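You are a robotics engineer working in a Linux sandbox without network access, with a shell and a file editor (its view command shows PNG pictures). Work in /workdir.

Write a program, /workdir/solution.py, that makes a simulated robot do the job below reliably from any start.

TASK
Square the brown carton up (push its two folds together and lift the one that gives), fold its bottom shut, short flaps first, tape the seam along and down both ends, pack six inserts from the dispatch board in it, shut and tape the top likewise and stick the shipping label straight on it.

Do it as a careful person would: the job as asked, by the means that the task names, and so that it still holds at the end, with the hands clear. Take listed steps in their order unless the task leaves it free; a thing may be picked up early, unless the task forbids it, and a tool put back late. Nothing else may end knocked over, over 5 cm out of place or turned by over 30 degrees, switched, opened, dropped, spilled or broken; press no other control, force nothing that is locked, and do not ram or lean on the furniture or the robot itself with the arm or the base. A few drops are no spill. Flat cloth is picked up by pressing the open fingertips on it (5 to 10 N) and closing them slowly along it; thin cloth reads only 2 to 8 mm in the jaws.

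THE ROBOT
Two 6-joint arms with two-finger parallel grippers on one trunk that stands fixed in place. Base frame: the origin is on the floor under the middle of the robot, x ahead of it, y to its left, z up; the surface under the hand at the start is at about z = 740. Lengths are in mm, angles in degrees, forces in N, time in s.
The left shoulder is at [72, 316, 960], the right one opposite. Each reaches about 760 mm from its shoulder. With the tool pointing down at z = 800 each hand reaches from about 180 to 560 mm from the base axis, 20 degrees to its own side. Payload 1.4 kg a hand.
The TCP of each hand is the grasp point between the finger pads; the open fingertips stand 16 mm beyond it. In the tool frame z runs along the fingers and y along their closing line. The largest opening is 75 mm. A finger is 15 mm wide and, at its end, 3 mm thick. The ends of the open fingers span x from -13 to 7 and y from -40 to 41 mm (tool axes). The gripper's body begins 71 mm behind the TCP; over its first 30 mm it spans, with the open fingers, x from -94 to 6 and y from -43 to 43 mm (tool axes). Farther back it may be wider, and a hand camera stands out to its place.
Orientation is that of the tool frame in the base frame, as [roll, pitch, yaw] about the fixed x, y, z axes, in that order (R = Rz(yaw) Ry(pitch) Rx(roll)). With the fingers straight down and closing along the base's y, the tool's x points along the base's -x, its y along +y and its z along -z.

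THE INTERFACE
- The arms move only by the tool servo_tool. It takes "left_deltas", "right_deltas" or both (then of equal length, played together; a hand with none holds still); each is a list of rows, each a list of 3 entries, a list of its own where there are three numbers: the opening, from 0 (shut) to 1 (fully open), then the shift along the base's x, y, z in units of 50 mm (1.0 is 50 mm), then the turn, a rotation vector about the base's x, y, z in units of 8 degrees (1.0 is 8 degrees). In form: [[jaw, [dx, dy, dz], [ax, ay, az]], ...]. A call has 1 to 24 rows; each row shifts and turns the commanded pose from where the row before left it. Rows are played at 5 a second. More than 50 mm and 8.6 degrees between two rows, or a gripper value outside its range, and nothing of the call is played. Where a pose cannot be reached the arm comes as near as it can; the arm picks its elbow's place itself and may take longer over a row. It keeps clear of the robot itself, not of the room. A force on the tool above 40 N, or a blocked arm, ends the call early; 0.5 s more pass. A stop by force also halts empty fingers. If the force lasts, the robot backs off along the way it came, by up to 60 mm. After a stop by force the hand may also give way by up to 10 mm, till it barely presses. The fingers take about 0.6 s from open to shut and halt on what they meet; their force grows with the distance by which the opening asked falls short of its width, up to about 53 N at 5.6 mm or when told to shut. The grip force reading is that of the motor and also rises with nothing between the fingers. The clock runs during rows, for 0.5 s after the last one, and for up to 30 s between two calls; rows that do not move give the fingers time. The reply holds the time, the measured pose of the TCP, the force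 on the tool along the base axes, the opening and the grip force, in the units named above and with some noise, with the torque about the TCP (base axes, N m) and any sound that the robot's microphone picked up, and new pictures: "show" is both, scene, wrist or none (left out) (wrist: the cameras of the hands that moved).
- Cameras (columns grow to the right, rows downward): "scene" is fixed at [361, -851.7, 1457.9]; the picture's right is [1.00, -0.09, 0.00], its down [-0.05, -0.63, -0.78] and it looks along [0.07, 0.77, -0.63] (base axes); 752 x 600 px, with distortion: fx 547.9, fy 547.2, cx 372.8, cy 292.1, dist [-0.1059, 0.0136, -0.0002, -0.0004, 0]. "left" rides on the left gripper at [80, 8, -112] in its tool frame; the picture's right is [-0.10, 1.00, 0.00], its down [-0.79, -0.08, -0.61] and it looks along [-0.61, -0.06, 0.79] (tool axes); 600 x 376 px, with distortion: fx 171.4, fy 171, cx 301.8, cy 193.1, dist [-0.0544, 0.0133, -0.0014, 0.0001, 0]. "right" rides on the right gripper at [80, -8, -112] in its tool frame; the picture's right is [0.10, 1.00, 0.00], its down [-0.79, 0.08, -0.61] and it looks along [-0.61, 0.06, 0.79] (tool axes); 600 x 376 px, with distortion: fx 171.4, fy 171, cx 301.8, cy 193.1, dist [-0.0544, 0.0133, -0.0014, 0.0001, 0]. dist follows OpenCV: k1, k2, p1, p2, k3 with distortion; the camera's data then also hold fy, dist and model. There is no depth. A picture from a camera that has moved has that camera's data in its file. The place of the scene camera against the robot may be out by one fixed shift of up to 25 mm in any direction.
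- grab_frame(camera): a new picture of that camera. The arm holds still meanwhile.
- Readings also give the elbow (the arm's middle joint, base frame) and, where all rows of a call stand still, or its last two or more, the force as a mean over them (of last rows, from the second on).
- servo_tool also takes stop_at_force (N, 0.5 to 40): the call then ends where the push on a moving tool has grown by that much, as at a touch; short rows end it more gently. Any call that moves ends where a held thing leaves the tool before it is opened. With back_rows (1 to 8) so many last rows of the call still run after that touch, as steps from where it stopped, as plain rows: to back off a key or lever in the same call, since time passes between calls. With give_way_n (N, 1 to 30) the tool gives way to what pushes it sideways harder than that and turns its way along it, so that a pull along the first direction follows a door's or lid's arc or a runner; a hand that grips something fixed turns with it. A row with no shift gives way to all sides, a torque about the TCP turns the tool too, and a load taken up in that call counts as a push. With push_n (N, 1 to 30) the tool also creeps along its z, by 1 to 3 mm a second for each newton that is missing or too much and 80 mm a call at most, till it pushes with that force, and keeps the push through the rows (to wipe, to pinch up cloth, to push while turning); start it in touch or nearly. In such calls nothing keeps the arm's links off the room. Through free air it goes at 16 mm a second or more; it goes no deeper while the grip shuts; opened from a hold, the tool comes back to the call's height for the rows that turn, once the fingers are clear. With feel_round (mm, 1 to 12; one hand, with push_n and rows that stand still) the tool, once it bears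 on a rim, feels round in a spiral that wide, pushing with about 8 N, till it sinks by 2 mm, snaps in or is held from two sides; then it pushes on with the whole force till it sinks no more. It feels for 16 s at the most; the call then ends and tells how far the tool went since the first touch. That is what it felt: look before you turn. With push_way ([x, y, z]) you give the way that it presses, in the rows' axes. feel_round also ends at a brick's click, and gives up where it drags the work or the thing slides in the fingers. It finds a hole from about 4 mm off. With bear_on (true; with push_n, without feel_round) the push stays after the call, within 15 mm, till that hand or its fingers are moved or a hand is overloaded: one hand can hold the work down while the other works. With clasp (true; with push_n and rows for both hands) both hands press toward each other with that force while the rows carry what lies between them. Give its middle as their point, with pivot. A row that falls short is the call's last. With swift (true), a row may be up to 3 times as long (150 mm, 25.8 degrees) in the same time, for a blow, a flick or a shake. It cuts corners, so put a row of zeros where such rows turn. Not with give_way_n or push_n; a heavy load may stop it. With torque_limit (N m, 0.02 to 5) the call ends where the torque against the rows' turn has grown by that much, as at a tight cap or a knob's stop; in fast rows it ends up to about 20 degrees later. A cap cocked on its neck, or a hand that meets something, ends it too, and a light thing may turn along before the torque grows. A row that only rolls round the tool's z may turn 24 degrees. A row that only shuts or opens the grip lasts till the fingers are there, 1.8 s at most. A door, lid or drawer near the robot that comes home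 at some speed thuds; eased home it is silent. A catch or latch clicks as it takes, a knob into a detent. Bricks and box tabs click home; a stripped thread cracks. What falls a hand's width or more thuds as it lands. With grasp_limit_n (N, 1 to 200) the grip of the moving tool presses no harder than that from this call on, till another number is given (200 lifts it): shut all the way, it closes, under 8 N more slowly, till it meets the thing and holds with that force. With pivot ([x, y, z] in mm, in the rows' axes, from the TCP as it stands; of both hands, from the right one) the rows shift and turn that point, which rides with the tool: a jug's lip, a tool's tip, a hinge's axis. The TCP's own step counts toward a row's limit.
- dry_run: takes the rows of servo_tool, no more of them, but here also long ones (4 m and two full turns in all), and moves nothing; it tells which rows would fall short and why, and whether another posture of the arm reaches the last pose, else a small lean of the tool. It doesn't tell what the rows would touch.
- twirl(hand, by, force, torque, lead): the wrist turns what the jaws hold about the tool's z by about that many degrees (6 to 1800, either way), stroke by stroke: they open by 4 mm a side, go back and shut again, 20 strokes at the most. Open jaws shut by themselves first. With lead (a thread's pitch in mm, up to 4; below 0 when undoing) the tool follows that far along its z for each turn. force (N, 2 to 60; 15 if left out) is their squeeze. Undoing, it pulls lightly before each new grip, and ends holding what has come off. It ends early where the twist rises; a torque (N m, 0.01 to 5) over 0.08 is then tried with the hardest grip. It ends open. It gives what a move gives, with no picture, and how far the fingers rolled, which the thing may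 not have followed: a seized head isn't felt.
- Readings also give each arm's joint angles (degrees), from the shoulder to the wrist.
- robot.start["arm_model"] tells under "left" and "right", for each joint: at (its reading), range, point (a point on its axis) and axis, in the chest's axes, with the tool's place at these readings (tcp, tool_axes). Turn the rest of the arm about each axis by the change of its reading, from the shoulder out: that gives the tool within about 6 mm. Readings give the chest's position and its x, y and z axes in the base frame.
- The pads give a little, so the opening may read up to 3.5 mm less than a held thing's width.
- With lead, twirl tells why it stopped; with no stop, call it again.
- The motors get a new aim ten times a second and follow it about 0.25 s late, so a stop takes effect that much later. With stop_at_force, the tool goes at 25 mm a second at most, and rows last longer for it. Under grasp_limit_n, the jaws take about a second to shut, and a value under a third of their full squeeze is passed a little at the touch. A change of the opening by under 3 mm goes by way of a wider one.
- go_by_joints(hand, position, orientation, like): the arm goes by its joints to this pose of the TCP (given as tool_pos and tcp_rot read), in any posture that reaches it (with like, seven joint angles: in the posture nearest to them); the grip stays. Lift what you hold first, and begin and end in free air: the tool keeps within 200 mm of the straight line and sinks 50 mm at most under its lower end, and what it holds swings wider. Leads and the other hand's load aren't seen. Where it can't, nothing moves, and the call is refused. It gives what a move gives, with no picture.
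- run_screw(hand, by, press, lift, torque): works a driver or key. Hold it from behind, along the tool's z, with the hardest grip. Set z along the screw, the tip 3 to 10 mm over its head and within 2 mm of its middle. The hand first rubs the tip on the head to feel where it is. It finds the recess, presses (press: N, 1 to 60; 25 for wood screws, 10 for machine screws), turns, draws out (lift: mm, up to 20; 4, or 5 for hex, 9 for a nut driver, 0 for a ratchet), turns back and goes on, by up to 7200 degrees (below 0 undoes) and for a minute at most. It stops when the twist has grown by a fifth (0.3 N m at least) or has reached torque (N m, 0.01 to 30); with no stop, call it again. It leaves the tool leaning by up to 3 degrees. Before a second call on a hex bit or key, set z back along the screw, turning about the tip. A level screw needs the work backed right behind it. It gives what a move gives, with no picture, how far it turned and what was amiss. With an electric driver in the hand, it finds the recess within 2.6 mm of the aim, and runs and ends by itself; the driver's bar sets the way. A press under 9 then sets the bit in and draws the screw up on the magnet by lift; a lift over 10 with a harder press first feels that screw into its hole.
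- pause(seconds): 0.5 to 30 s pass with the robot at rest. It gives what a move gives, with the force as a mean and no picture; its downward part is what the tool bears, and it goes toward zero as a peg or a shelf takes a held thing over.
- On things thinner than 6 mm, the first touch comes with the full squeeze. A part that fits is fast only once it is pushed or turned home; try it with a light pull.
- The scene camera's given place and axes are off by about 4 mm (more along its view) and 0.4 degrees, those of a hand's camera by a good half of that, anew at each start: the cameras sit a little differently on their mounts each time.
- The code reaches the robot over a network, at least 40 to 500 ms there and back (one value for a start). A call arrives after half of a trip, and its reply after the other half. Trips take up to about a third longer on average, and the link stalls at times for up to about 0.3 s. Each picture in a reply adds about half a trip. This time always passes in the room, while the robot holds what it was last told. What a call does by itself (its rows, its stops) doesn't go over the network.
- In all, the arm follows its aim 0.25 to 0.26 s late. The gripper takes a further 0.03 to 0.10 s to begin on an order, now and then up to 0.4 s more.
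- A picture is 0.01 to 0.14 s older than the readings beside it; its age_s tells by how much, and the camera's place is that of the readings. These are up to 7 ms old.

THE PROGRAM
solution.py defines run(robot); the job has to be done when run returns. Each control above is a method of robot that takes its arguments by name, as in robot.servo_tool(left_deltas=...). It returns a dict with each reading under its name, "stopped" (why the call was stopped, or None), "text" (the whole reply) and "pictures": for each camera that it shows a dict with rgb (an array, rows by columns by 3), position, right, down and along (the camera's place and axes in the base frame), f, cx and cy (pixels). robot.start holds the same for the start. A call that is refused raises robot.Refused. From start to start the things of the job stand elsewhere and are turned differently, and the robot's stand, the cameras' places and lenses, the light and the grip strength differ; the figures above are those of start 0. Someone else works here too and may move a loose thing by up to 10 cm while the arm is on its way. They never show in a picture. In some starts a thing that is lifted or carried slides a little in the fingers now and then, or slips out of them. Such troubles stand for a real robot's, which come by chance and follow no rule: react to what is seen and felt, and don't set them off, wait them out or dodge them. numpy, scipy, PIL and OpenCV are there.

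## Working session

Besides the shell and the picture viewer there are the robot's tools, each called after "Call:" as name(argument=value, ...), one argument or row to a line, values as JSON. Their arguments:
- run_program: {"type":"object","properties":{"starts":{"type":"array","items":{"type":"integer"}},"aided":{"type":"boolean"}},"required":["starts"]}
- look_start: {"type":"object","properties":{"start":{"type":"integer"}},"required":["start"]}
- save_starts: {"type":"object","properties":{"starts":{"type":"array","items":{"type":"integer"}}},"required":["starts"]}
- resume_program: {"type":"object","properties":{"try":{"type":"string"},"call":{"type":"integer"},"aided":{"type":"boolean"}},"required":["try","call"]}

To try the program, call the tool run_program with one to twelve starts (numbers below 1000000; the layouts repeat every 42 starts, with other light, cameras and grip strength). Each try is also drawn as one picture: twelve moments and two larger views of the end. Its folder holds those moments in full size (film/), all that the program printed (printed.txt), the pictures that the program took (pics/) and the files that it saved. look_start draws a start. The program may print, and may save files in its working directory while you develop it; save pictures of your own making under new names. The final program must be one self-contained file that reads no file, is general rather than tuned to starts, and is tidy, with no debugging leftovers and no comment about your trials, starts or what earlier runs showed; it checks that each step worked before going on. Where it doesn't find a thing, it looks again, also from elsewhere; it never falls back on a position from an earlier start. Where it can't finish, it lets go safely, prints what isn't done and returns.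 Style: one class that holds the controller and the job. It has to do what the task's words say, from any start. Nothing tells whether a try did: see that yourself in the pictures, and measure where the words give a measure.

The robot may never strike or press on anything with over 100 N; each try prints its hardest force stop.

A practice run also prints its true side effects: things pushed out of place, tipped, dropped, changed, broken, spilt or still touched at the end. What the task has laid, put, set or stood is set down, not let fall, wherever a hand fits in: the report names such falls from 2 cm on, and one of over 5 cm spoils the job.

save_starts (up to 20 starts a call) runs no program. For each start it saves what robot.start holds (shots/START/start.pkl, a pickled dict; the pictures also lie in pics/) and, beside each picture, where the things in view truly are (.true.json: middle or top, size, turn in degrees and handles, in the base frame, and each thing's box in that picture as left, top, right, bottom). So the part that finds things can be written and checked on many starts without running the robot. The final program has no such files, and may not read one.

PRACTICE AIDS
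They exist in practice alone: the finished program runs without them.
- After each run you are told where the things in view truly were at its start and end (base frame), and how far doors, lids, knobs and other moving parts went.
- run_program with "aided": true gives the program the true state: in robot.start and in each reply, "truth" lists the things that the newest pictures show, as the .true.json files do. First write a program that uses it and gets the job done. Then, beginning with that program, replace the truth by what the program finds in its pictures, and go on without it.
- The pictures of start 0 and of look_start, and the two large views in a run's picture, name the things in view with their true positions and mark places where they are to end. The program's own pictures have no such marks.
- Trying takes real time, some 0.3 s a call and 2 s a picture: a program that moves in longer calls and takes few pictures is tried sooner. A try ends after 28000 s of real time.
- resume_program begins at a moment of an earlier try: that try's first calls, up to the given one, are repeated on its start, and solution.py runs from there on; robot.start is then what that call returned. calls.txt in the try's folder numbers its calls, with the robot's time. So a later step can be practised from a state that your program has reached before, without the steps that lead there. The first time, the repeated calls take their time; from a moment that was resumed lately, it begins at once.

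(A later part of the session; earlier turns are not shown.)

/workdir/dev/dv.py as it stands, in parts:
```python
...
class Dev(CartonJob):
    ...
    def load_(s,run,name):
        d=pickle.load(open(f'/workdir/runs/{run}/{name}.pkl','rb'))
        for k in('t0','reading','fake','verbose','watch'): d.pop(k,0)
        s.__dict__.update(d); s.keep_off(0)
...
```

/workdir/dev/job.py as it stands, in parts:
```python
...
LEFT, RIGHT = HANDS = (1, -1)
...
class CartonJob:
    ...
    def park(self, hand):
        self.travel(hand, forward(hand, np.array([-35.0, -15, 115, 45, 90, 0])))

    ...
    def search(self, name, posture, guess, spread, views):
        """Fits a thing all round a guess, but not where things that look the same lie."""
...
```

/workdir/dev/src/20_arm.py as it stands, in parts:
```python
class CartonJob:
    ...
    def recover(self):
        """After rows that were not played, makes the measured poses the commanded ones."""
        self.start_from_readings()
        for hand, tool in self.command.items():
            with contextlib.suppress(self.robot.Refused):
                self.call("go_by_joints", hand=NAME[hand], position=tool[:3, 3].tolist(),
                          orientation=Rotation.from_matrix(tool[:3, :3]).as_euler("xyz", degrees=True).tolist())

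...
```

```bash
cd /workdir && bash dev/build && cat > solution.py <<'E'
import sys; sys.path.insert(0,'/workdir/dev')
from dv import *
@guarded
def run(c):
    n=re.search(r'start(\d+)',os.getcwd())[1]
    c.load_('065_start'+n,'s01'); c.recover()
    for h in HANDS: c.park(h)
    c.lags=(RIGHT,)
    c.step_no=1; c.last_step=2
    c.run()
E
cat dev/src/90_run.py
```

```text
    # ---------------------------------------------------------------- the job

    def find_things(self):
        views = self.tour()
        self.calibrate(views)
        self.survey(views)
        self.home = self.known["gun"]

    def put_gun_back(self):
        self.rest_gun()
        if self.home is not None:
            self.shift_gun(self.home)

    def withdraw(self):
        """Takes the hands off the work. A hand keeps what it carries."""
        for hand in HANDS:
            with contextlib.suppress(RuntimeError, self.robot.Refused):
                tool = self.wanted(hand)
                if self.load[hand] and self.load[hand][0] and self.opening(hand) < 8:
                    self.lose(hand)
                if not self.load[hand] and 1 < self.opening(hand) < 8:
                    self.grip(hand, 0.4)
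                back = 0 if self.load[hand] else 25
                if tool[2, 3] < 1000:
                    self.move({hand: [tool, eased(hand, shift(z=50) @ tool @ shift(z=-back))]}, step=15)
        for hand in sorted(HANDS, key=lambda h: -self.tool(h)[2, 3]):
            with contextlib.suppress(RuntimeError, self.robot.Refused):
                self.park(hand)

    def manage(self, what, step):
        """Tries a step up to five times. Tells whether it worked."""
        self.keep_off(0)
        for self.failures in range(5):
            try:
                step()
                return True
            except (RuntimeError, self.robot.Refused) as trouble:
                print(f"Trying to {what}: {trouble}.")
                self.withdraw()
        return False

    def steps(self):
        return [("find the things on the bench", self.find_things), ("square the carton up", self.square_up),
                ("stand it up", self.stand_up), ("fold its bottom shut", self.fold_shut), ("tape the bottom", self.tape),
                ("turn it over", self.turn_over), ("pack the inserts", self.pack), ("fold its top shut", self.fold_shut),
                ("tape the top", self.tape), ("put the tape gun back", self.put_gun_back),
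                ("take the label", self.take_label), ("stick it on", self.stick_label), ("confirm the label", self.check_label)]

    def run(self):
        steps = self.steps()
        while steps and self.manage(*steps[0]):
            print("Done:", steps.pop(0)[0])
        if steps:
            print("Not done:", ", ".join(what for what, _ in steps))
            self.manage("put the tape gun back", self.put_gun_back)
        self.withdraw()
```

Call:
run_program(
  starts=[89,94,106,96,87],
  aided=true,
)

```text
start 89: the program ran to its end; ended at 174 s after 81 calls; force stops 0; side effects: none; picture: runs/067_start89/film.png
truly, at the start (base frame, mm): brown carton middle [487.0, 123.0, 742.0], turned -85.0 degrees; insert middle [503.0, 356.0, 765.0], turned 31.0 degrees; brown carton inside top [442.0, 119.0, 828.0], turned -85.0 degrees; insert middle [575.0, 397.0, 765.0], turned 28.0 degrees; insert middle [452.0, 444.0, 765.0], turned 30.0 degrees; insert middle [401.0, 532.0, 765.0], turned 29.0 degrees; insert middle [473.0, 573.0, 765.0], turned 31.0 degrees; insert middle [524.0, 485.0, 765.0], turned 32.0 degrees; shipping label middle [497.0, -390.0, 823.0], turned -80.0 degrees; brown carton back bottom flap middle [407.0, -54.0, 752.0], turned to 0.0 degrees (shut 90.0, open 0.0); brown carton front bottom flap middle [393.0, 115.0, 742.0], turned to 0.0 degrees (shut 90.0, open 0.0); brown carton left bottom flap middle [394.0, 150.0, 749.0], turned to 0.0 degrees (shut 90.0, open 0.0); dispatch board middle [490.0, 461.0, 744.0], turned 30.0 degrees; brown carton back wall middle [501.0, -46.0, 752.0], turned to 178.0 degrees (shut 90.0, open 0.0); brown carton left wall middle [484.0, 158.0, 749.0], turned to 2.0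 degrees (shut 90.0, open 0.0); blue tape gun middle [432.0, -260.0, 777.0], turned 12.0 degrees
truly, at the end (base frame, mm): brown carton middle [402.0, -8.0, 742.0], turned -94.0 degrees; insert middle [503.0, 356.0, 765.0], turned 31.0 degrees; insert middle [575.0, 397.0, 765.0], turned 28.0 degrees; insert middle [452.0, 444.0, 765.0], turned 30.0 degrees; insert middle [401.0, 532.0, 765.0], turned 29.0 degrees; insert middle [473.0, 573.0, 765.0], turned 31.0 degrees; insert middle [524.0, 485.0, 765.0], turned 32.0 degrees; shipping label middle [497.0, -390.0, 823.0], turned -80.0 degrees; dispatch board middle [490.0, 461.0, 744.0], turned 30.0 degrees; label feeder middle [523.0, -385.0, 785.0], turned -80.0 degrees; taping board middle [441.0, -329.0, 744.0], turned -80.0 degrees; blue tape gun middle [432.0, -260.0, 777.0], turned 12.0 degrees; brown carton left bottom flap middle [321.0, 121.0, 829.0], turned to 0.0 degrees (shut 90.0, open 0.0); brown carton right bottom flap middle [304.0, -122.0, 829.0], turned to -0.0 degrees (shut 90.0, open 0.0); brown carton right wall middle [393.0, -128.0, 829.0], turned to 91.1 degrees (shut 90.0, open 0.0); brown carton left wall middle [411.0, 115.0, 829.0], turned to 91.1 degrees (shut 90.0, open 0.0)
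truly, parts that move: brown carton back bottom flap turns from 90 (shut) to 0 (open) degrees: 0 at the start, 0 to 0 on the way, 0 at the end; brown carton front bottom flap turns from 90 (shut) to 0 (open) degrees: 0 at the start, 0 to 0.2 on the way, 0.2 at the end; brown carton left bottom flap turns from 90 (shut) to 0 (open) degrees: 0 at the start, 0 to 0 on the way, 0 at the end; brown carton back wall turns from 90 (shut) to 0 (open) degrees: 178 at the start, 45 to 178 on the way, 88.9 at the end; brown carton left wall turns from 90 (shut) to 0 (open) degrees: 2 at the start, 2 to 135 on the way, 91.1 at the end; brown carton left top flap turns from 90 (shut) to 0 (open) degrees: 0 at the start, 0 to 0 on the way, 0 at the end; brown carton front top flap turns from 90 (shut) to 0 (open) degrees: 0 at the start, 0 to 0 on the way, 0 at the end; brown carton back top flap turns from 90 (shut) to 0 (open) degrees: 0 at the start, 0 to 0 on the way, 0 at the end

start 94: the program ran to its end; ended at 262 s after 118 calls; force stops 0; side effects: none; picture: runs/067_start94/film.png
truly, at the start (base frame, mm): insert middle [446.0, 392.0, 765.0], turned -101.0 degrees; brown carton inside top [509.0, 166.0, 828.0], turned -113.0 degrees; insert middle [460.0, 473.0, 765.0], turned -98.0 degrees; insert middle [547.0, 375.0, 765.0], turned -97.0 degrees; insert middle [648.0, 358.0, 765.0], turned -98.0 degrees; insert middle [661.0, 439.0, 765.0], turned -100.0 degrees; insert middle [560.0, 456.0, 765.0], turned -99.0 degrees; shipping label middle [590.0, -385.0, 823.0], turned -90.0 degrees; brown carton back bottom flap middle [398.0, 28.0, 752.0], turned to 0.0 degrees (shut 90.0, open 0.0); brown carton right bottom flap middle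 [388.0, -6.0, 745.0], turned to -0.0 degrees (shut 90.0, open 0.0); brown carton back wall middle [485.0, -8.0, 752.0], turned to 178.0 degrees (shut 90.0, open 0.0); brown carton right wall middle [471.0, -41.0, 745.0], turned to 2.0 degrees (shut 90.0, open 0.0); brown carton front bottom flap middle [463.0, 185.0, 742.0], turned to 0.0 degrees (shut 90.0, open 0.0); brown carton left bottom flap middle [480.0, 215.0, 749.0], turned to 0.0 degrees (shut 90.0, open 0.0); brown carton right top flap middle [554.0, -75.0, 745.0], turned to -0.0 degrees (shut 90.0, open 0.0); brown carton back top flap middle [571.0, -44.0, 752.0], turned to 0.0 degrees (shut 90.0, open 0.0)
truly, at the end (base frame, mm): brown carton middle [435.0, -8.0, 742.0], turned -97.0 degrees; insert middle [446.0, 392.0, 765.0], turned -101.0 degrees; insert middle [460.0, 473.0, 765.0], turned -98.0 degrees; insert middle [547.0, 375.0, 765.0], turned -97.0 degrees; insert middle [648.0, 358.0, 765.0], turned -98.0 degrees; insert middle [661.0, 439.0, 765.0], turned -100.0 degrees; insert middle [560.0, 456.0, 765.0], turned -99.0 degrees; shipping label middle [590.0, -385.0, 823.0], turned -90.0 degrees; dispatch board middle [550.0, 416.0, 744.0], turned -99.0 degrees; brown carton left bottom flap middle [362.0, 131.0, 828.0], turned to 0.1 degrees (shut 90.0, open 0.0); taping board middle [545.0, -315.0, 744.0], turned -90.0 degrees; label feeder middle [616.0, -385.0, 785.0], turned -90.0 degrees; brown carton right bottom flap middle [331.0, -111.0, 828.0], turned to 0.0 degrees (shut 90.0, open 0.0); brown carton right wall middle [420.0, -123.0, 829.0], turned to 94.0 degrees (shut 90.0, open 0.0); brown carton left wall middle [451.0, 119.0, 828.0], turned to 94.0 degrees (shut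 90.0, open 0.0); blue tape gun middle [549.0, -246.0, 777.0], turned 2.0 degrees
truly, parts that move: brown carton back bottom flap turns from 90 (shut) to 0 (open) degrees: 0 at the start, 0 to 0.2 on the way, 0.2 at the end; brown carton right bottom flap turns from 90 (shut) to 0 (open) degrees: -0 at the start, -0 to -0 on the way, 0 at the end; brown carton back wall turns from 90 (shut) to 0 (open) degrees: 178 at the start, 45 to 178 on the way, 86 at the end; brown carton right wall turns from 90 (shut) to 0 (open) degrees: 2 at the start, 2 to 135 on the way, 94 at the end; brown carton front bottom flap turns from 90 (shut) to 0 (open) degrees: 0 at the start, 0 to 0.8 on the way, 0.8 at the end; brown carton left bottom flap turns from 90 (shut) to 0 (open) degrees: 0 at the start, 0 to 0.1 on the way, 0.1 at the end; brown carton right top flap turns from 90 (shut) to 0 (open) degrees: -0 at the start, -0 to -0 on the way, 0 at the end; brown carton back top flap turns from 90 (shut) to 0 (open) degrees: 0 at the start, 0 to 0.2 on the way, 0.2 at the end

start 106: the program ran to its end; ended at 316 s after 153 calls; force stops 0; side effects: none; picture: runs/067_start106/film.png
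truly, at the start (base frame, mm): brown carton middle [424.0, 150.0, 742.0], turned -84.0 degrees; insert middle [512.0, 379.0, 765.0], turned 90.0 degrees; brown carton inside top [379.0, 145.0, 828.0], turned -84.0 degrees; insert middle [308.0, 384.0, 765.0], turned 88.0 degrees; insert middle [513.0, 461.0, 765.0], turned 87.0 degrees; insert middle [411.0, 464.0, 765.0], turned 91.0 degrees; insert middle [410.0, 382.0, 765.0], turned 89.0 degrees; insert middle [309.0, 466.0, 765.0], turned 90.0 degrees; shipping label middle [505.0, -377.0, 823.0], turned -91.0 degrees; brown carton back bottom flap middle [347.0, -29.0, 752.0], turned to 0.0 degrees (shut 90.0, open 0.0); brown carton front bottom flap middle [330.0, 140.0, 742.0], turned to 0.0 degrees (shut 90.0, open 0.0); brown carton left bottom flap middle [331.0, 176.0, 749.0], turned to 0.0 degrees (shut 90.0, open 0.0); brown carton back wall middle [440.0, -19.0, 752.0], turned to 178.0 degrees (shut 90.0, open 0.0); brown carton left wall middle [420.0, 185.0, 749.0], turned to 2.0 degrees (shut 90.0, open 0.0); brown carton back top flap middle [534.0, -10.0, 752.0], turned to 0.0 degrees (shut 90.0, open 0.0); brown carton front top flap middle [517.0, 159.0, 742.0], turned to 0.0 degrees (shut 90.0, open 0.0)
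truly, at the end (base frame, mm): brown carton middle [399.0, -2.0, 742.0], turned -88.0 degrees; insert middle [512.0, 379.0, 765.0], turned 90.0 degrees; insert middle [308.0, 384.0, 765.0], turned 88.0 degrees; insert middle [513.0, 461.0, 765.0], turned 87.0 degrees; insert middle [411.0, 464.0, 765.0], turned 91.0 degrees; insert middle [410.0, 382.0, 765.0], turned 89.0 degrees; insert middle [309.0, 466.0, 765.0], turned 90.0 degrees; shipping label middle [505.0, -377.0, 823.0], turned -91.0 degrees; dispatch board middle [414.0, 423.0, 744.0], turned 89.0 degrees; label feeder middle [531.0, -377.0, 785.0], turned -91.0 degrees; taping board middle [461.0, -307.0, 744.0], turned -91.0 degrees; blue tape gun middle [465.0, -238.0, 777.0], turned 1.0 degrees; brown carton right bottom flap middle [313.0, -125.0, 829.0], turned to 0.1 degrees (shut 90.0, open 0.0); brown carton left bottom flap middle [306.0, 119.0, 829.0], turned to 0.1 degrees (shut 90.0, open 0.0); brown carton left wall middle [395.0, 122.0, 829.0], turned to 91.0 degrees (shut 90.0, open 0.0); brown carton right top flap middle [493.0, -119.0, 829.0], turned to 0.0 degrees (shut 90.0, open 0.0)
truly, parts that move: brown carton back bottom flap turns from 90 (shut) to 0 (open) degrees: 0 at the start, 0 to 0.3 on the way, 0.3 at the end; brown carton front bottom flap turns from 90 (shut) to 0 (open) degrees: 0 at the start, 0 to 0.1 on the way, 0.1 at the end; brown carton left bottom flap turns from 90 (shut) to 0 (open) degrees: 0 at the start, 0 to 0.1 on the way, 0.1 at the end; brown carton back wall turns from 90 (shut) to 0 (open) degrees: 178 at the start, 45 to 178 on the way, 89 at the end; brown carton left wall turns from 90 (shut) to 0 (open) degrees: 2 at the start, 2 to 135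 on the way, 91 at the end; brown carton back top flap turns from 90 (shut) to 0 (open) degrees: 0 at the start, 0 to 0.3 on the way, -0 at the end; brown carton front top flap turns from 90 (shut) to 0 (open) degrees: 0 at the start, 0 to 0.1 on the way, 0 at the end; brown carton left top flap turns from 90 (shut) to 0 (open) degrees: 0 at the start, 0 to 4.7 on the way, 1 at the end

start 96: the program ran to its end; ended at 106 s after 40 calls; force stops 0; side effects: none; picture: runs/067_start96/film.png
truly, at the start (base frame, mm): brown carton middle [385.0, -15.0, 742.0], turned -90.0 degrees; insert middle [409.0, 187.0, 765.0], turned -150.0 degrees; brown carton inside top [340.0, -15.0, 828.0], turned -90.0 degrees; insert middle [383.0, 406.0, 765.0], turned -150.0 degrees; insert middle [481.0, 227.0, 765.0], turned -152.0 degrees; insert middle [432.0, 316.0, 765.0], turned -151.0 degrees; insert middle [311.0, 366.0, 765.0], turned -153.0 degrees; insert middle [360.0, 277.0, 765.0], turned -149.0 degrees; shipping label middle [440.0, -535.0, 823.0], turned -90.0 degrees; brown carton left bottom flap middle [295.0, 20.0, 749.0], turned to 0.0 degrees (shut 90.0, open 0.0); brown carton front bottom flap middle [291.0, -15.0, 742.0], turned to 0.0 degrees (shut 90.0, open 0.0); dispatch board middle [394.0, 300.0, 744.0], turned -151.0 degrees; brown carton left wall middle [385.0, 20.0, 749.0], turned to 2.0 degrees (shut 90.0, open 0.0); brown carton back bottom flap middle [291.0, -185.0, 752.0], turned to 0.0 degrees (shut 90.0, open 0.0); brown carton left top flap middle [475.0, 20.0, 749.0], turned to 0.0 degrees (shut 90.0, open 0.0); brown carton back wall middle [385.0, -185.0, 752.0], turned to 178.0 degrees (shut 90.0,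 open 0.0)
truly, at the end (base frame, mm): brown carton middle [381.0, -149.0, 742.0], turned -92.0 degrees; insert middle [409.0, 187.0, 765.0], turned -150.0 degrees; insert middle [383.0, 406.0, 765.0], turned -150.0 degrees; insert middle [481.0, 227.0, 765.0], turned -152.0 degrees; insert middle [432.0, 316.0, 765.0], turned -151.0 degrees; insert middle [311.0, 366.0, 765.0], turned -153.0 degrees; insert middle [360.0, 277.0, 765.0], turned -149.0 degrees; shipping label middle [440.0, -535.0, 823.0], turned -90.0 degrees; blue tape gun middle [399.0, -396.0, 777.0], turned 2.0 degrees; brown carton right bottom flap middle [287.0, -266.0, 829.0], turned to -0.0 degrees (shut 90.0, open 0.0); taping board middle [395.0, -465.0, 744.0], turned -90.0 degrees; brown carton right wall middle [377.0, -269.0, 829.0], turned to 91.2 degrees (shut 90.0, open 0.0); label feeder middle [466.0, -535.0, 785.0], turned -90.0 degrees; brown carton right top flap middle [467.0, -272.0, 829.0], turned to -0.0 degrees (shut 90.0, open 0.0); dispatch board middle [394.0, 300.0, 744.0], turned -151.0 degrees; brown carton back bottom flap middle [287.0, -142.0, 915.0], turned to 0.0 degrees (shut 90.0, open 0.0)
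truly, parts that move: brown carton left bottom flap turns from 90 (shut) to 0 (open) degrees: 0 at the start, 0 to 0 on the way, 0 at the end; brown carton front bottom flap turns from 90 (shut) to 0 (open) degrees: 0 at the start, 0 to 0 on the way, 0 at the end; brown carton left wall turns from 90 (shut) to 0 (open) degrees: 2 at the start, 2 to 135 on the way, 91.2 at the end; brown carton back bottom flap turns from 90 (shut) to 0 (open) degrees: 0 at the start, 0 to 0 on the way, 0 at the end; brown carton left top flap turns from 90 (shut) to 0 (open) degrees: 0 at the start, 0 to 0 on the way, 0 at the end; brown carton back wall turns from 90 (shut) to 0 (open) degrees: 178 at the start, 45 to 178 on the way, 88.8 at the end; brown carton front top flap turns from 90 (shut) to 0 (open) degrees: 0 at the start, 0 to 0 on the way, 0 at the end; brown carton right bottom flap turns from 90 (shut) to 0 (open) degrees: -0 at the start, -0 to -0 on the way, -0 at the end

start 87: the program ran to its end; ended at 194 s after 84 calls; force stops 0; side effects: none; picture: runs/067_start87/film.png
truly, at the start (base frame, mm): brown carton middle [410.0, 71.0, 742.0], turned -92.0 degrees; insert middle [483.0, 479.0, 765.0], turned 120.0 degrees; brown carton inside top [365.0, 73.0, 828.0], turned -92.0 degrees; insert middle [354.0, 301.0, 765.0], turned 121.0 degrees; insert middle [526.0, 410.0, 765.0], turned 123.0 degrees; insert middle [440.0, 356.0, 765.0], turned 122.0 degrees; insert middle [310.0, 370.0, 765.0], turned 123.0 degrees; insert middle [396.0, 425.0, 765.0], turned 124.0 degrees; shipping label middle [470.0, -433.0, 823.0], turned -91.0 degrees; brown carton front bottom flap middle [316.0, 75.0, 742.0], turned to 0.0 degrees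 (shut 90.0, open 0.0); brown carton left bottom flap middle [321.0, 110.0, 749.0], turned to 0.0 degrees (shut 90.0, open 0.0); brown carton back bottom flap middle [309.0, -95.0, 752.0], turned to 0.0 degrees (shut 90.0, open 0.0); brown carton left wall middle [411.0, 106.0, 749.0], turned to 2.0 degrees (shut 90.0, open 0.0); brown carton back wall middle [403.0, -99.0, 752.0], turned to 178.0 degrees (shut 90.0, open 0.0); dispatch board middle [422.0, 392.0, 744.0], turned 122.0 degrees; brown carton front top flap middle [504.0, 67.0, 742.0], turned to 0.0 degrees (shut 90.0, open 0.0)
truly, at the end (base frame, mm): brown carton middle [398.0, -50.0, 742.0], turned -93.0 degrees; insert middle [483.0, 479.0, 765.0], turned 120.0 degrees; insert middle [354.0, 301.0, 765.0], turned 121.0 degrees; insert middle [526.0, 410.0, 765.0], turned 123.0 degrees; insert middle [440.0, 356.0, 765.0], turned 122.0 degrees; insert middle [310.0, 370.0, 765.0], turned 123.0 degrees; insert middle [396.0, 425.0, 765.0], turned 124.0 degrees; shipping label middle [470.0, -433.0, 823.0], turned -91.0 degrees; label feeder middle [496.0, -433.0, 785.0], turned -91.0 degrees; dispatch board middle [422.0, 392.0, 744.0], turned 122.0 degrees; taping board middle [427.0, -362.0, 744.0], turned -91.0 degrees; blue tape gun middle [431.0, -293.0, 777.0], turned 1.0 degrees; brown carton right top flap middle [483.0, -170.0, 828.0], turned to -0.0 degrees (shut 90.0, open 0.0); brown carton left bottom flap middle [314.0, 82.0, 828.0], turned to 0.0 degrees (shut 90.0, open 0.0); brown carton back bottom flap middle [305.0, -34.0, 915.0], turned to 0.0 degrees (shut 90.0, open 0.0)
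truly, parts that move: brown carton front bottom flap turns from 90 (shut) to 0 (open) degrees: 0 at the start, 0 to 0.3 on the way, 0.3 at the end; brown carton left bottom flap turns from 90 (shut) to 0 (open) degrees: 0 at the start, 0 to 0 on the way, 0 at the end; brown carton back bottom flap turns from 90 (shut) to 0 (open) degrees: 0 at the start, 0 to 0 on the way, 0 at the end; brown carton left wall turns from 90 (shut) to 0 (open) degrees: 2 at the start, 2 to 135 on the way, 93.7 at the end; brown carton back wall turns from 90 (shut) to 0 (open) degrees: 178 at the start, 45 to 178 on the way, 86.3 at the end; brown carton front top flap turns from 90 (shut) to 0 (open) degrees: 0 at the start, 0 to 0 on the way, 0 at the end; brown carton left top flap turns from 90 (shut) to 0 (open) degrees: 0 at the start, 0 to 2.9 on the way, 1.1 at the end; brown carton back top flap turns from 90 (shut) to 0 (open) degrees: 0 at the start, 0 to 0 on the way, 0 at the end
```

```bash
cd /workdir; for s in 89 94 106 87; do echo "## $s"; grep -E "most|span|FAIL|shove|true|Trying|choose (lift|stop the fold)" runs/067_start$s/log.txt | sed 's/  */ /g' | cut -c1-150; done
```

```text
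## 89
 true [488.3 42.1 747. 5.4] bW=178 lW=2 tilt 0
 shove [486.7 40.5 95.5] [402. 56.5 90. ] 4.826959604884188 19.7063997968932
 true [413.2 56.8 747. 0.6] bW=178 lW=2 tilt 0
 choose stop the fold [ 14. 0. 26. -10.] 1.04
 choose lift the fold [ 14. 0. -15. -10.] 1.04
 most 19.7
 span 421 420
FAIL square the carton up square_up:1184>lift_fold:1123>press:1108>move:112>move:461 the arm was stopped: stopped in row 4 (right hand): the arm was b
 true None bW=178 lW=2 tilt False
Trying to square the carton up: the arm was stopped: stopped in row 4 (right hand): the arm was blocked (hand on something outside); the commanded pos
 true [411.1 58.7 747. 89.2] bW=178 lW=2 rW=2 tilt 0
 choose stop the fold [ 14. 15. 26. -10.] 1.04
 choose lift the fold [ 14. 0. -15. -10.] 1.04
 most 18.3
 span 421 420
 span 421 395
 true [397.9 -14.4 817. 85.9] bW=120 lW=60 rW=60 tilt False
 true [396.8 -3.9 829. 86.4] bW=89 lW=91 rW=91 tilt 0
## 94
 true None bW=178 rW=2 tilt False
 shove [519.1 65.8 67.6] [462.4 65.3 89.9] 1.8715333052976462 33.8874566748693
 true [468. 73.6 747. 88.5] bW=178 lW=2 rW=2 tilt False
 choose stop the fold [ 14. 15. 26. -10.] 1.03
 choose lift the fold [ 14. 0. -15. -30.] 1.05
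 most 17.9
 span 417 415
FAIL square the carton up square_up:1184>lift_fold:1123>press:1108>move:112>move:461 the arm was stopped: stopped in row 4 (right hand): the arm was b
 true [467. 76.6 747. 88.5] bW=178 lW=2 rW=2 tilt False
Trying to square the carton up: the arm was stopped: stopped in row 4 (right hand): the arm was blocked (hand on something outside); the commanded pos
 true [466. 77.1 747. 88.5] bW=178 lW=2 rW=2 tilt 0
 choose stop the fold [ 14. 15. 26. -20.] 1.04
 choose lift the fold [ 14. 0. -15. -20.] 1.02
 most 17.7
 span 416 415
 span 416 413
 true [468. 81.1 747. 88.5] bW=178 lW=2 rW=2 tilt 0
 choose stop the fold [ 14. 0. 18. -10.] 1.04
 choose lift the fold [ 14. 0. -15. -30.] 1.05
 most 16.9
 span 415 414
 span 415 389
 true [448.4 5.6 817. 83.6] bW=120 lW=60 rW=60 tilt 0
 true [443.4 11.6 829. 83.1] bW=88 lW=92 rW=92 tilt 0
 true [438.4 0.6 828.5 82.6] bW=86 lW=94 rW=94 tilt 0
## 106
 true [429. 59.3 747. 94.5] bW=178 lW=2 rW=2 tilt 0
 shove [428.9 55.4 94.7] [441.8 57.5 90. ] 11.08753175150133 22.752113692582043
 true [446.6 60.9 747. -0.9] bW=178 lW=2 tilt 0
 choose stop the fold [ 14. -15. 26. -10.] 1.04
 choose lift the fold [ 9. 0. -15. -20.] 0.71
 most 18.8
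 span 411 410
 span 411 332
 true [447.4 27.9 747. -1.9] bW=178 lW=2 tilt 0
 shove [448.8 27.1 88.7] [447.8 60.8 90. ] -3.0 26.272369543862794
 true [465.2 44.5 747. -4.9] bW=178 lW=2 tilt 0
 choose stop the fold [14. 0. 26. 0.] 1.03
 choose lift the fold [ 9. 30. -15. -20.] -0.03
 most 18.1
 span 413 413
 span 413 335
 true [460.9 28.1 747. -2.9] bW=178 lW=2 tilt 0
 shove [459.8 24.5 86.7] [399. 58.8 89.8] -8.04175608282712 23.794992789757828
 true [403. 58.9 747. -0.5] bW=178 lW=2 tilt 0
 choose stop the fold [ 14. 0. 26. -10.] 1.04
 choose lift the fold [ 9. 0. -15. 0.] 0.54
 most 20.6
 span 412 412
FAIL square the carton up square_up:1184>lift_fold:1123>press:1108>move:112>move:461 the arm was stopped: stopped in row 4 (right hand): the arm was b
 true [402.5 59.9 747. -0.2] bW=178 lW=2 tilt 0
Trying to square the carton up: the arm was stopped: stopped in row 4 (right hand): the arm was blocked (hand on something outside); the commanded pos
 true [402. 59.9 747. 89.7] bW=178 lW=2 rW=2 tilt 0
 choose stop the fold [14. 0. 26. 0.] 0.98
 choose lift the fold [ 9. -30. -15. -10.] 0.56
 most 19.0
 span 412 412
 span 412 391
 true [398.8 -21.6 815. 90. ] bW=123 lW=57 rW=57 tilt 0
 true [394.6 -5. 829. 90.7] bW=89 lW=91 rW=91 tilt 0
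## 87
 true [416.5 -18.7 747. 86.9] bW=178 lW=2 rW=2 tilt 0
 shove [415.1 -22.7 86.9] [418.1 0.3 89.9] -1.9114237325184433 19.393148594889595
 true [421.2 -4.8 747. -1.8] bW=178 lW=2 tilt 0
 choose stop the fold [14. 0. 26. 0.] 1.05
 choose lift the fold [ 9. 0. -15. 0.] 0.19
 most 21
 span 415 414
 span 415 411
 true [420.2 -2.7 747. -1.8] bW=178 lW=2 tilt 0
 choose stop the fold [14. 0. 26. 0.] 1.05
 choose lift the fold [ 9. 0. -15. 0.] 0.19
 most 22
 span 415 414
 span 415 389
 true [412.8 -74.2 811. 87.8] bW=128 lW=52 rW=52 tilt 0
 true [410.6 -47.6 829. 87.1] bW=89 lW=91 rW=91 tilt 0
 true [408.6 -48.6 828.5 86.7] bW=86 lW=94 rW=94 tilt 0
```

```bash
cd /workdir && for s in 89 94 106 87 96; do echo "## $s"; grep -A9 -E "most" runs/067_start$s/log.txt | grep -E "lag|span|FAIL|most|!" | sed 's/  */ /g; s/array//g' | awk '/lag/ { if (match($0,/\[[0-9]+, [0-9]+\]/)) { split(substr($0,RSTART+1,RLENGTH-2),a,", "); if (a[1]<80) next } } {print}' | cut -c1-170; done
```

```text
## 89
 most 19.7
 [85] lag
 span 421 420
 [90] lag ('r', [140, 29], ([ 6., -3., -3., -14., -19., 5.]), 3)
 [90] ! ['stopped in row 8 (right hand): the arm was blocked (hand on something outside); the commanded pose is now the measured one']
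 [91] lag ('r', [138, 28], ([ 5., -3., -3., -14., -18., 5.]), 1)
 most 18.3
 [102] lag
 span 421 420
## 94
 most 17.9
 [85] lag
 span 417 415
 [90] lag ('r', [143, 29], ([ 5., -3., -4., -14., -16., 5.]), 2)
 [90] ! ['stopped in row 7 (right hand): the arm was blocked (hand on something outside); the commanded pose is now the measured one']
 [91] lag ('r', [139, 28], ([ 5., -3., -4., -13., -15., 5.]), 2)
 most 17.7
 [102] lag
 [105] lag
 [106] lag
 span 416 415
 most 16.9
 [118] lag
 span 415 414
 [124] lag ('r', [121, 24], ([ 5., -2., -3., -12., -13., 4.]), 19)
## 106
 most 18.8
 [83] lag
 [85] lag
 [86] lag
 [87] lag
 span 411 410
 most 18.1
 [119] lag
 span 413 413
 most 20.6
 [154] lag
 span 412 412
 [160] lag ('r', [131, 27], ([ 6., -3., -3., -13., -20., 5.]), 2)
 [160] ! ['stopped in row 8 (right hand): the arm was blocked (hand on something outside); the commanded pose is now the measured one']
 most 19.0
 [172] lag
 span 412 412
 [178] lag ('r', [122, 25], ([ 5., -3., -3., -10., -17., 4.]), 1)
 [178] ! ['stopped in row 8 (right hand): the arm was blocked (hand on something outside); the commanded pose is now the measured one']
## 87
 most 21
 [83] lag
 span 415 414
 [89] lag ('r', [122, 26], ([ 6., -2., -2., -10., -21., 5.]), 20)
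 most 22
 [96] lag
 span 415 414
 [101] lag ('r', [124, 26], ([ 6., -2., -2., -11., -22., 5.]), 22)
 span 415 389
## 96
 most 21
 [65] lag
 [67] lag
 span 420 420
 [71] lag ('r', [98, 23], ([ 5., -1., -1., -4., -22., 5.]), 22)
```

```bash
cd /workdir && for s in 89 94 106 87 96; do echo "## $s"; grep -E "lag \('r', \[1[0-9][0-9],|span|most|!" runs/067_start$s/log.txt | sed 's/  */ /g; s/array//g' | cut -c1-90; done; sed -n 88,93p runs/067_start89/calls.txt | cut -c1-200; head -c 600 runs/067_start89/calls.txt
```

```text
## 89
 most 19.7
 span 421 420
 [90] lag ('r', [140, 29], ([ 6., -3., -3., -14., -19., 5.]), 3)
 [90] ! ['stopped in row 8 (right hand): the arm was blocked (hand on something outside); 
 [91] lag ('r', [138, 28], ([ 5., -3., -3., -14., -18., 5.]), 1)
 [91] ! ['stopped in row 4 (right hand): the arm was blocked (hand on something outside); 
 [92] lag ('r', [138, 29], ([ 5., -3., -3., -14., -18., 5.]), 2)
 [92] ! ['stopped in row 4 (right hand): the arm was blocked (hand on something outside); 
 most 18.3
 span 421 420
 [110] lag ('r', [119, 25], ([ 4., -3., -3., -12., -16., 4.]), 19)
 span 421 395
## 94
 most 17.9
 span 417 415
 [90] lag ('r', [143, 29], ([ 5., -3., -4., -14., -16., 5.]), 2)
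 [90] ! ['stopped in row 7 (right hand): the arm was blocked (hand on something outside); 
 [91] lag ('r', [139, 28], ([ 5., -3., -4., -13., -15., 5.]), 2)
 [91] ! ['stopped in row 4 (right hand): the arm was blocked (hand on something outside); 
 [92] lag ('r', [138, 28], ([ 5., -3., -4., -13., -15., 5.]), 2)
 [92] ! ['stopped in row 4 (right hand): the arm was blocked (hand on something outside); 
 most 17.7
 span 416 415
 [110] lag ('r', [129, 26], ([ 5., -3., -3., -12., -15., 4.]), 2)
 [110] ! ['stopped in row 7 (right hand): the arm was blocked (hand on something outside);
 [111] lag ('r', [121, 24], ([ 5., -3., -3., -11., -14., 4.]), 18)
 span 416 413
 most 16.9
 span 415 414
 [124] lag ('r', [121, 24], ([ 5., -2., -3., -12., -13., 4.]), 19)
 span 415 389
## 106
 most 18.8
 span 411 410
 [91] lag ('r', [135, 27], ([ 5., -3., -3., -13., -17., 5.]), 2)
 [91] ! ['stopped in row 8 (right hand): the arm was blocked (hand on something outside); 
 span 411 332
 most 18.1
 span 413 413
 [127] lag ('r', [151, 31], ([ 5., -4., -4., -14., -17., 5.]), 2)
 [127] ! ['stopped in row 7 (right hand): the arm was blocked (hand on something outside);
 span 413 335
 most 20.6
 span 412 412
 [160] lag ('r', [131, 27], ([ 6., -3., -3., -13., -20., 5.]), 2)
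 [160] ! ['stopped in row 8 (right hand): the arm was blocked (hand on something outside);
 [161] lag ('r', [127, 26], ([ 5., -3., -2., -12., -19., 5.]), 1)
 [161] ! ['stopped in row 4 (right hand): the arm was blocked (hand on something outside);
 [162] lag ('r', [127, 27], ([ 5., -3., -2., -12., -19., 5.]), 1)
 [162] ! ['stopped in row 4 (right hand): the arm was blocked (hand on something outside);
 most 19.0
 span 412 412
 [178] lag ('r', [122, 25], ([ 5., -3., -3., -10., -17., 4.]), 1)
 [178] ! ['stopped in row 8 (right hand): the arm was blocked (hand on something outside);
 [179] lag ('r', [119, 24], ([ 5., -3., -3., -10., -17., 4.]), 1)
 [179] ! ['stopped in row 3 (right hand): the arm was blocked (hand on something outside);
 [180] lag ('r', [113, 23], ([ 5., -2., -3., -9., -16., 4.]), 20)
 span 412 391
## 87
 most 21
 span 415 414
 [89] lag ('r', [122, 26], ([ 6., -2., -2., -10., -21., 5.]), 20)
 span 415 411
 most 22
 span 415 414
 [101] lag ('r', [124, 26], ([ 6., -2., -2., -11., -22., 5.]), 22)
 span 415 389
## 96
 most 21
 span 420 420
 span 420 393
1 0.8 s go_by_joints
2 1.6 s go_by_joints
3 4.3 s servo_tool
4 8.7 s servo_tool
5 12.1 s servo_tool
6 12.2 s grab_frame
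7 16.0 s servo_tool
8 16.1 s grab_frame
9 20.6 s servo_tool
10 24.1 s servo_tool
11 25.3 s servo_tool
12 26.5 s servo_tool
13 27.7 s servo_tool
14 29.5 s servo_tool
15 30.6 s servo_tool
16 31.6 s servo_tool
17 32.6 s servo_tool
18 33.6 s servo_tool
19 34.6 s servo_tool
20 35.6 s servo_tool
21 36.6 s servo_tool
22 37.4 s servo_tool
23 38.2 s servo_tool
24 40.2 s servo_tool
25 42.3 s servo_tool
26 42.4 s grab_frame
27 44.7 s servo_tool
28 44.7 s grab_frame
29 49.1 s servo_tool
```

```bash
cd /workdir && cat dev/src/55_fold.py dev/src/58_pick.py
```

```text
    # ---------------------------------------------------------------- moving the carton, folding its flaps

    def free_place(self, x, y, yaw):
        """The place nearest to this one where the standing carton is on the table and clear of the other things."""
        shifts = self.random.uniform(-1, 1, (600, 3)) ** 3 * [130, 130, 0]
        places = shifts + [x, y, yaw]
        lack = (np.maximum(25 - self.gap(places, 250, 180), 0)
                + np.maximum(97 + 20 * abs(cos(yaw)) - self.on_table(places), 0))
        return places[np.argmin(np.linalg.norm(shifts, axis=1) + 5 * lack)]

    def tumble(self, posture, place, flaps):
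        """Clasps the carton between two fingertips and sets it down at the place in this posture.

        Held on the near side of its balance point it swings over as it is lifted; held above, it stays as it is.
        """
        square, half = (90, 122) if self.posture == "lying" else (180, 87)
        before, after, over = self.known["carton"], np.r_[place, 90, flaps], posture != self.posture
        hold = (0, 0, 30) if not over else (-60, 0, 2) if posture == "on end" else (-33, 0, -1)
        start = pose(place=balance(self.things["carton"])) @ turn(Z, before[2] - square) @ shift(*hold)
        end = pose(place=balance(carton_parts(after, posture))) @ turn(Z, after[2] - square)
        corners = put(inverse(start), np.vstack([put(frame, sizes * list(itertools.product((-1, 1), repeat=3)))
                                                 for frame, sizes in self.things["carton"]]))
        share = np.array([0, 0, 0, 0, 0.2, 0.4, 0.6, 0.8, 1, 1, 1, 1])
        clear = np.array([0, 0, 0, 35, 35, 35, 35, 35, 35, 15, -8, 0]) * (1 if over else 0.1)
        out = half + np.r_[30, np.zeros(10), 35]
        path = blend(start, end, share) @ shift(-0.6 * share * np.maximum(clear, 0))
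        path[:, 2, 3] = TABLE + clear - rotate(turn(Y, 90 * over * share)[:, None], corners)[..., 2].min(1)
        ways, choices = {}, (((55, 62, 45, 35), (42, 30, 54, 18), (60, 45)) if over else
                             ((45, 55, 35, 25, 15), (70, 85, 55, 40), (0,)))
        for hand in HANDS:
            def way(lean, pitch, sweep, roll):
                return placed(path @ sideways(hand, lean, pitch + sweep * share) @ turn(Z, hand * roll),
                              TIP + np.multiply.outer(cos(roll), HEEL - TIP), put(path, np.outer(hand * out, Y)))

            ways[hand] = way(*self.choose("clasp the carton", lambda *o: self.touching(hand, way(*o), 0, 1),
                                          *choices, (0, 30, -30, -60, 60, -90)))
        self.approach(ways)
        self.rivals = [(self.posture, before), (posture, after)]
        if posture == "on end":
            self.rivals.insert(0, ("upright", after + 80 * np.eye(12)[0]))
        squeeze = np.array([0] + 9 * [5] + [0])[:, None] * path[1:, :3, 1]
        for rows, step in ((slice(0, 2), 6), (slice(2, 8), 12), (slice(8, 11), 9)):
            self.move({h: ways[h][1:][rows] for h in HANDS},
                      {h: (0.7 * Z * (clear[1:, None] > 0) - h * squeeze)[rows] for h in HANDS}, step=step)
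        self.posture = posture
        self.note("carton", after)

    def at_flap(self, flap, angles, reach, tool, point=HEEL, off=0, along=0):
        """Poses of the shut fingers on a flap's outer face, so far from its crease; and the flap's axes.

        The tool's turn is given as if the flap's crease ran along x.
        """
        values = self.known["carton"] + np.multiply.outer(angles - self.known["carton"][4 + flap], np.eye(12)[4 + flap])
        frame = carton_parts(values, self.posture)[4 + flap][0]
        tool = turn(Z, self.known["carton"][2] - (90 if flap % 2 else 180)) @ tool
        return placed(tool, point, put(frame, stack(along, 2 + off, reach - FLAP / 2))), frame

    def fold_short_flaps(self, furthest):
        """Presses both short flaps in at once, far enough for them to stay down."""
        flap = {LEFT: 1, RIGHT: 3}

        def way(hand, pitch, off=0):
            angles = np.r_[np.linspace(min(self.known["carton"][4 + flap[hand]], 50), furthest, 11), furthest]
            lean = np.interp(angles, (0, 40, 90, 120, 140, 160), (50, 42, 38, 33, 24, 11))
            return self.at_flap(flap[hand], angles, 66, sideways(hand, lean, pitch),
                                HEEL + np.outer(np.interp(angles, (60, 120), (0, 1)), TOE - HEEL), off)

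        pitch = {h: self.choose("fold a short flap", lambda p: self.rating(h, way(h, p)[0], 0, ignore=("carton",)),
                                (88, 78, 68, 58, 98))[0] for h in HANDS}
        self.approach({h: way(h, pitch[h], 30)[0] for h in HANDS})
        self.move({h: way(h, pitch[h])[0][0] for h in HANDS}, step=12, rest=False)
        self.track(*({h: way(h, pitch[h])[i] for h in HANDS} for i in (0, 1)), -2 * Y, 9)
        self.move({h: way(h, pitch[h])[0][[9, 8, 7, 6, 4, 2, 1]] for h in HANDS}, step=15)
        self.expect(flaps=self.known["carton"][4:8] * [1, 0, 1, 0] + [0, 85, 0, 85])

    def drag(self, place, flaps=None):
        """Pinches a standing long flap and slides the carton round by it. Leaves the flap leaning out, clear of the short ones."""
        places = level(np.linspace(self.known["carton"][:3], place, 7))
        path = places[np.r_[0, 0:7, 6, 6]] @ inverse(places[0])
        bent = shift(z=-FLAP / 2) @ turn(X, -12 * (np.arange(10) > 7)) @ shift(z=FLAP + np.r_[35, -20, 7 * [-17], 35])

        def way(flap, along, tilt, about):
            frames = np.array([frame for frame, _ in self.things["carton"][4:8]])
            return path @ frames[flap.astype(int)] @ bent @ shift(along) @ turn(Y, 180 + tilt) @ turn(Z, about)

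        flaps = flaps or [flap for flap in (0, 2) if self.known["carton"][4 + flap] < self.known["carton"][6 - flap] + 20]
        found = {h: self.best(lambda *o: self.touching(h, way(*o), 0.7, 1),
                              flaps, (0, 35, -35, 70, -70), (0, 20, -20, 38, -38, 50, -50), (0, 180))
                 for h in HANDS if not self.load[h]}
        hand = max(found, key=lambda h: found[h][0])
        print("   choose drag", hand, found[hand][1], round(found[hand][0], 2))  # DEBUG
        poses = way(*found[hand][1])
        self.approach({hand: poses}, {hand: 0.7})
        self.move({hand: poses[1]}, step=15)
        self.grip(hand, 0)
        if self.opening(hand) < 1:
            self.grip(hand, 0.7)
            return self.move({hand: poses[0]})
        if not np.allclose(places[0], places[-1]):
            self.track({hand: poses[np.r_[2:8, 7]]}, {hand: places}, 0 * Z, 5, free=(1, 1, 0))
        self.move({hand: poses[7:9]}, step=12)
        self.grip(hand, 0.7)
        self.move({hand: poses[9]})
        self.expect(place)
        if place[2] > 225:
            values = self.known["carton"]
            self.note("carton", np.r_[values[:4] - [0, 0, 180, 0], np.roll(values[4:].reshape(2, 4), 2, 1).ravel()])

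    def fold_long_flap(self, hand):
        """Folds the long flap on a hand's side down once, so that it leans inward. The other hand steadies the carton."""
        flap, hands = 1 + hand, HANDS if hand == LEFT else (RIGHT,)
        along = self.hold_flap() if hand == RIGHT else 0
        angles = np.linspace(min(self.known["carton"][4 + flap], 30), 99, 9)

        def way(h, pitch, lean, off=0):
            if h == hand:
                return self.at_flap(flap, angles, 64, sideways(h, lean - angles / 13, pitch), off=off, along=along)
            return self.at_flap(0, 0 * angles, -18, sideways(h, lean, pitch), off=off)

        grip = {h: self.choose("fold a long flap", lambda *o: self.rating(h, way(h, *o)[0], 0, ignore=("carton",)),
                               (58, 45, 70, 32, 82), (55, 45, 35)) for h in hands}
        self.approach({h: way(h, *grip[h], 25)[0][:1] for h in hands})
        self.move({h: way(h, *grip[h])[0][0] for h in hands}, step=10, rest=False)
        self.track(*({h: way(h, *grip[h])[i] for h in hands} for i in (0, 1)), -1.5 * Y, 7)
        self.move({h: way(h, *grip[h], 22)[0][[7, 5, 2]] for h in hands}, step=18)
        if hand == RIGHT:
            self.let_flap_go()
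        self.expect(flaps=np.where(np.arange(4) == flap, 45, self.known["carton"][4:8]))

    def fold_over_short_flaps(self):
        """The right hand lies across both short flaps, which would jam a long one. The left turns the far one in by its corner."""
        values, near = self.known["carton"], self.things["carton"][4]
        carton, angles = carton_frame(values, self.posture), np.r_[values[6], np.linspace(values[6], 54, 6), 67, 80, 60]
        flaps, half = carton_parts(values + np.outer(angles - values[6], np.eye(12)[6]), self.posture)[6]

        def pinch(tilt, along, about):
            return (flaps @ shift(-along, 0, FLAP / 2 - 18) @ turn(Y, 180 - tilt) @ turn(Z, about)
                    @ shift(z=np.r_[-50, np.zeros(8), -55]))

        def bridge(across, yaw, roll):
            tool = carton @ turn(Z, yaw) @ aligned((cos(48), 0, -sin(48)), Z) @ turn(Z, roll)
            return eased(RIGHT, placed(tool, HEEL, put(carton, stack([25, 55, 55], across, [155, 85, 39]))))

        def rating(hand, ways, *parts):
            return np.minimum(self.rating(hand, ways, 0.1, ignore=("carton",)),
                              self.room(hand, solve(hand, ways), 0, parts=parts).min(-1) / 20 + 0.5)

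        left = pinch(*self.choose("turn a long flap", lambda *o: rating(LEFT, pinch(*o), near),
                                  (60, 70, 50, 78), (98, 88), (180, 0)))
        right = bridge(*self.choose("hold the short flaps", lambda *o: rating(RIGHT, bridge(*o), near, *zip(flaps[3:7], 4 * [half])),
                                    (45, 55, 35, 25), (8, 16, 0, -8), (0, 10, -10, 20, -20)))
        self.approach({LEFT: left, RIGHT: right}, {LEFT: 0.6})
        self.move({LEFT: left[1]}, step=15)
        self.grip(LEFT, 0)
        if self.opening(LEFT) > 1:
            self.move({LEFT: left[[1, 1]], RIGHT: right[1:]}, {h: np.outer((0, -3), Z) for h in HANDS}, step=12)
            self.move({LEFT: left[2:7]}, {LEFT: -3 * Z}, step=14)
            self.move({RIGHT: right[1::-1]}, step=15)
            self.move({LEFT: left[7:9]}, {LEFT: -2 * Z}, step=14)
            self.call("pause", seconds=3)
            self.expect(flaps=(values[4], 86, 45, 86))
            left = left[:7:-1]
        self.grip(LEFT, 0.3)
        self.move({LEFT: left[0]}, step=15)

    def stands_at(self, place, within):
        miss = self.known["carton"][:3] - place
        return max(abs(miss[0]), abs(miss[1]) / 1.5, 3 * abs(wrap(miss[2], 180))) < within

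    def bring(self, place, within):
        """Moves the carton until it is seen at the place."""
        for attempt in range(5):
            if self.stands_at(place, within + 4 * max(attempt - 1, 0)):
                return
            values = self.known["carton"]
            goal = np.r_[place[:2], values[2] - wrap(values[2] - place[2] - 20, 180) - 20]
            if self.posture == "on end" or values[[4, 6]].min() > 30:
                self.tumble(self.posture, goal, values[4:])
                self.look_at_carton(flaps=np.where(values[4:8] < 85, 6, 0))
            else:
                self.drag(goal)
                self.look_at_carton(flaps=np.full(4, 10))
        raise RuntimeError("the carton does not come to its place")

    def fold_shut(self):
        """Folds the short flaps in, and the long ones over them at the place for taping."""
        self.look_at_carton(flaps=np.full(4, 45))
        for attempt in range(4):
            if self.known["carton"][[5, 7]].min() > 65 - 4 * attempt:
                break
            self.bring(self.free_place(425, -22, 90), 25)
            for flap in (0, 2):
                if self.known["carton"][4 + flap] > (-2 if attempt or self.failures else 4):
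                    self.drag(self.known["carton"][:3], [flap])
                    self.look_at_carton(flaps=np.full(4, 10))
            self.fold_short_flaps(160 if self.posture == "on flaps" else 138)
            self.look_at_carton(flaps=(5, 45, 5, 45))
        else:
            raise RuntimeError("the short flaps do not stay down")
        for attempt in range(6):
            right, left = self.known["carton"][[4, 6]] > 30
            if not (right or left) and (attempt or self.posture == "upright"):
                self.bring(self.free_place(435, -25, 90), 22)
                self.fold_over_short_flaps()
            else:
                self.bring(self.taping_place(), 16)
                if right and left:
                    return
                self.fold_long_flap(RIGHT if left else LEFT)
            self.look_at_carton(flaps=(45, 14, 45, 14))
        raise RuntimeError("the long flaps do not stay folded")

    # ---------------------------------------------------------------- picking up and putting down

    def pick(self, hand, name, height, grasp, jaw, widths, retreat=(0, 0, 70)):
        """Takes a thing by a grasp in its own frame, after a last look from close by. Tells whether it has it."""
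        before = self.known[name]
        above = eased(hand, level(before, height) @ shift(*retreat) @ grasp)
        self.approach({hand: np.array([above, level(before, height) @ grasp])}, {hand: jaw})
        values = self.look(name, (15, 15, 6), (hand,), [self.picture(hand)])
        if np.linalg.norm(values[:2] - before[:2]) > 12 or not self.jaw[hand]:
            return False
        tool = level(values, height) @ grasp
        self.move({hand: [blend(above, tool, 0.5), tool]}, step=12)
        self.settle(hand, within=2)
        self.grip(hand, 0)
        if widths[0] < self.opening(hand) < widths[1]:
            del self.things[name]
            self.taken[hand] = name
            return True
        self.grip(hand, jaw)
        self.move({hand: above})
        return False

    def carry(self, hand, frame, weight, centre, balls, point):
        """Notes what the hand holds: its frame in the tool's, and its weight, balls and working point."""
        self.held[hand], self.point[hand] = frame, put(frame, point)
        self.load[hand] = weight, put(frame, centre), np.column_stack([put(frame, balls[:, :3]), balls[:, 3]])

    def release(self, hand, jaw):
        """Lets the held thing sink onto what is under it, and opens the hand."""
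        self.load[hand], self.point[hand] = None, TIP
        self.move({hand: self.wanted(hand)})
        self.grip(hand, jaw)

    def lose(self, hand):
        """Notes a thing that has slipped out of the hand as lying under it."""
        name, frame = self.taken[hand], self.tool(hand) @ self.held[hand]
        self.load[hand], self.point[hand] = None, TIP
        if name in INSERTS and (abs(put(inverse(level(self.known["carton"])), frame[:3, 3])[:2]) < (120, 85)).all():
            self.packed.append(name)
        else:
            self.note(name, np.r_[frame[:2, 3], heading(frame[:3, 0])])

    @staticmethod
    def gun_grasp(tilt, about):
        return shift(-58, -18.5, -1) @ turn(Y, 180 - tilt) @ turn(Z, about)

    def take_gun(self, about, *places):
        """Grips the gun's handle so that it can be laid at these places: with about 180 the camera faces its roll."""
        for _ in range(4):
            frames = level(np.array([self.known["gun"], *places]), GUN_HEIGHT)
            grasp = self.gun_grasp(*self.choose("take the tape gun", lambda *o: self.rating(
                RIGHT, frames @ self.gun_grasp(*o), 0.7, 2, ("gun", "table", "taping board")),
                (10, 3, 17) if about else (20, 10, 30, 0), (about,)))
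            if self.pick(RIGHT, "gun", GUN_HEIGHT, grasp, 0.7, (16, 26)):
                self.carry(RIGHT, inverse(grasp), GUN_WEIGHT, GUN_BALANCE, GUN_BALLS, ROLLER)
                if about:
                    self.check_gun((12, 8, 0))
                return self.move({RIGHT: [self.wanted(RIGHT), shift(z=100) @ self.wanted(RIGHT)]}, step=15)
        raise RuntimeError("the tape gun cannot be taken")

    def check_gun(self, spread=(14, 2, 20)):
        """Sees how far the gun has slid along the tool's x and z, and turned about its y."""
        view = self.picture(RIGHT)
        grip = view["pose"] @ inverse(self.mount[RIGHT])

        def slid(values):
            return shift(values[..., 0], 0, values[..., 1]) @ turn(Y, values[..., 2]) @ self.held[RIGHT]

        def rings(values):
            return [(grip @ slid(values) @ shift(36, 8, 24), np.array([radius, radius, 0.1])) for radius in (55, 38)]

        values, found = self.fit(rings, [view], np.zeros(3), spread)
        print("   in hand", values, round(found, 2), put(slid(values), ROLLER) - self.point[RIGHT])  # DEBUG
        if found > 0.3:
            self.carry(RIGHT, slid(values), GUN_WEIGHT, GUN_BALANCE, GUN_BALLS, ROLLER)

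    def lay_gun(self, place):
        tool = level(place, GUN_HEIGHT) @ inverse(self.held[RIGHT])
        self.approach({RIGHT: np.array([shift(z=75) @ tool, tool])})
        if self.point[RIGHT][0] > 0:
            self.check_gun()
            tool = level(place, GUN_HEIGHT) @ inverse(self.held[RIGHT])
        self.move({RIGHT: [shift(z=25) @ tool, shift(z=7) @ tool]}, step=8)
        self.release(RIGHT, 0.7)
        self.move({RIGHT: shift(z=75) @ tool})
        self.note("gun", place)

    def gun_rest(self):
        """Where the gun can lie across its board, clear of label and carton, for the hand to take it from either side."""
        board, yaws = self.known["taping board"], np.array([0, -15, 15, -30])
        along = np.interp(board[1], (-365, -315), (28, 75))
        rests = level(board, GUN_HEIGHT) @ shift(along, -88) @ turn(Z, yaws) @ shift(-36, -8)
        worth = np.min([self.rating(RIGHT, rests[:, None] @ self.gun_grasp(*grasp), 0.7, 2,
                                    ("gun", "table", "taping board", "carton")) for grasp in ((20, 0), (10, 180))], 0)
        best = np.argmax(worth - abs(yaws) / 300)
        return np.r_[rests[best, :2, 3], board[2] + yaws[best]]

    def rest_gun(self):
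        if self.load[RIGHT] and self.load[RIGHT][0]:
            self.lay_gun(self.gun_rest())

    def shift_gun(self, place):
        """Lays the gun at this place, unless it is there."""
        for _ in range(4):
            if (abs(wrap(self.known["gun"] - place)) < (20, 20, 12)).all():
                return
            self.take_gun(0, place)
            self.lay_gun(place)
            self.look("gun", (25, 25, 10), (RIGHT,))
        raise RuntimeError("the tape gun does not come to its place")
```

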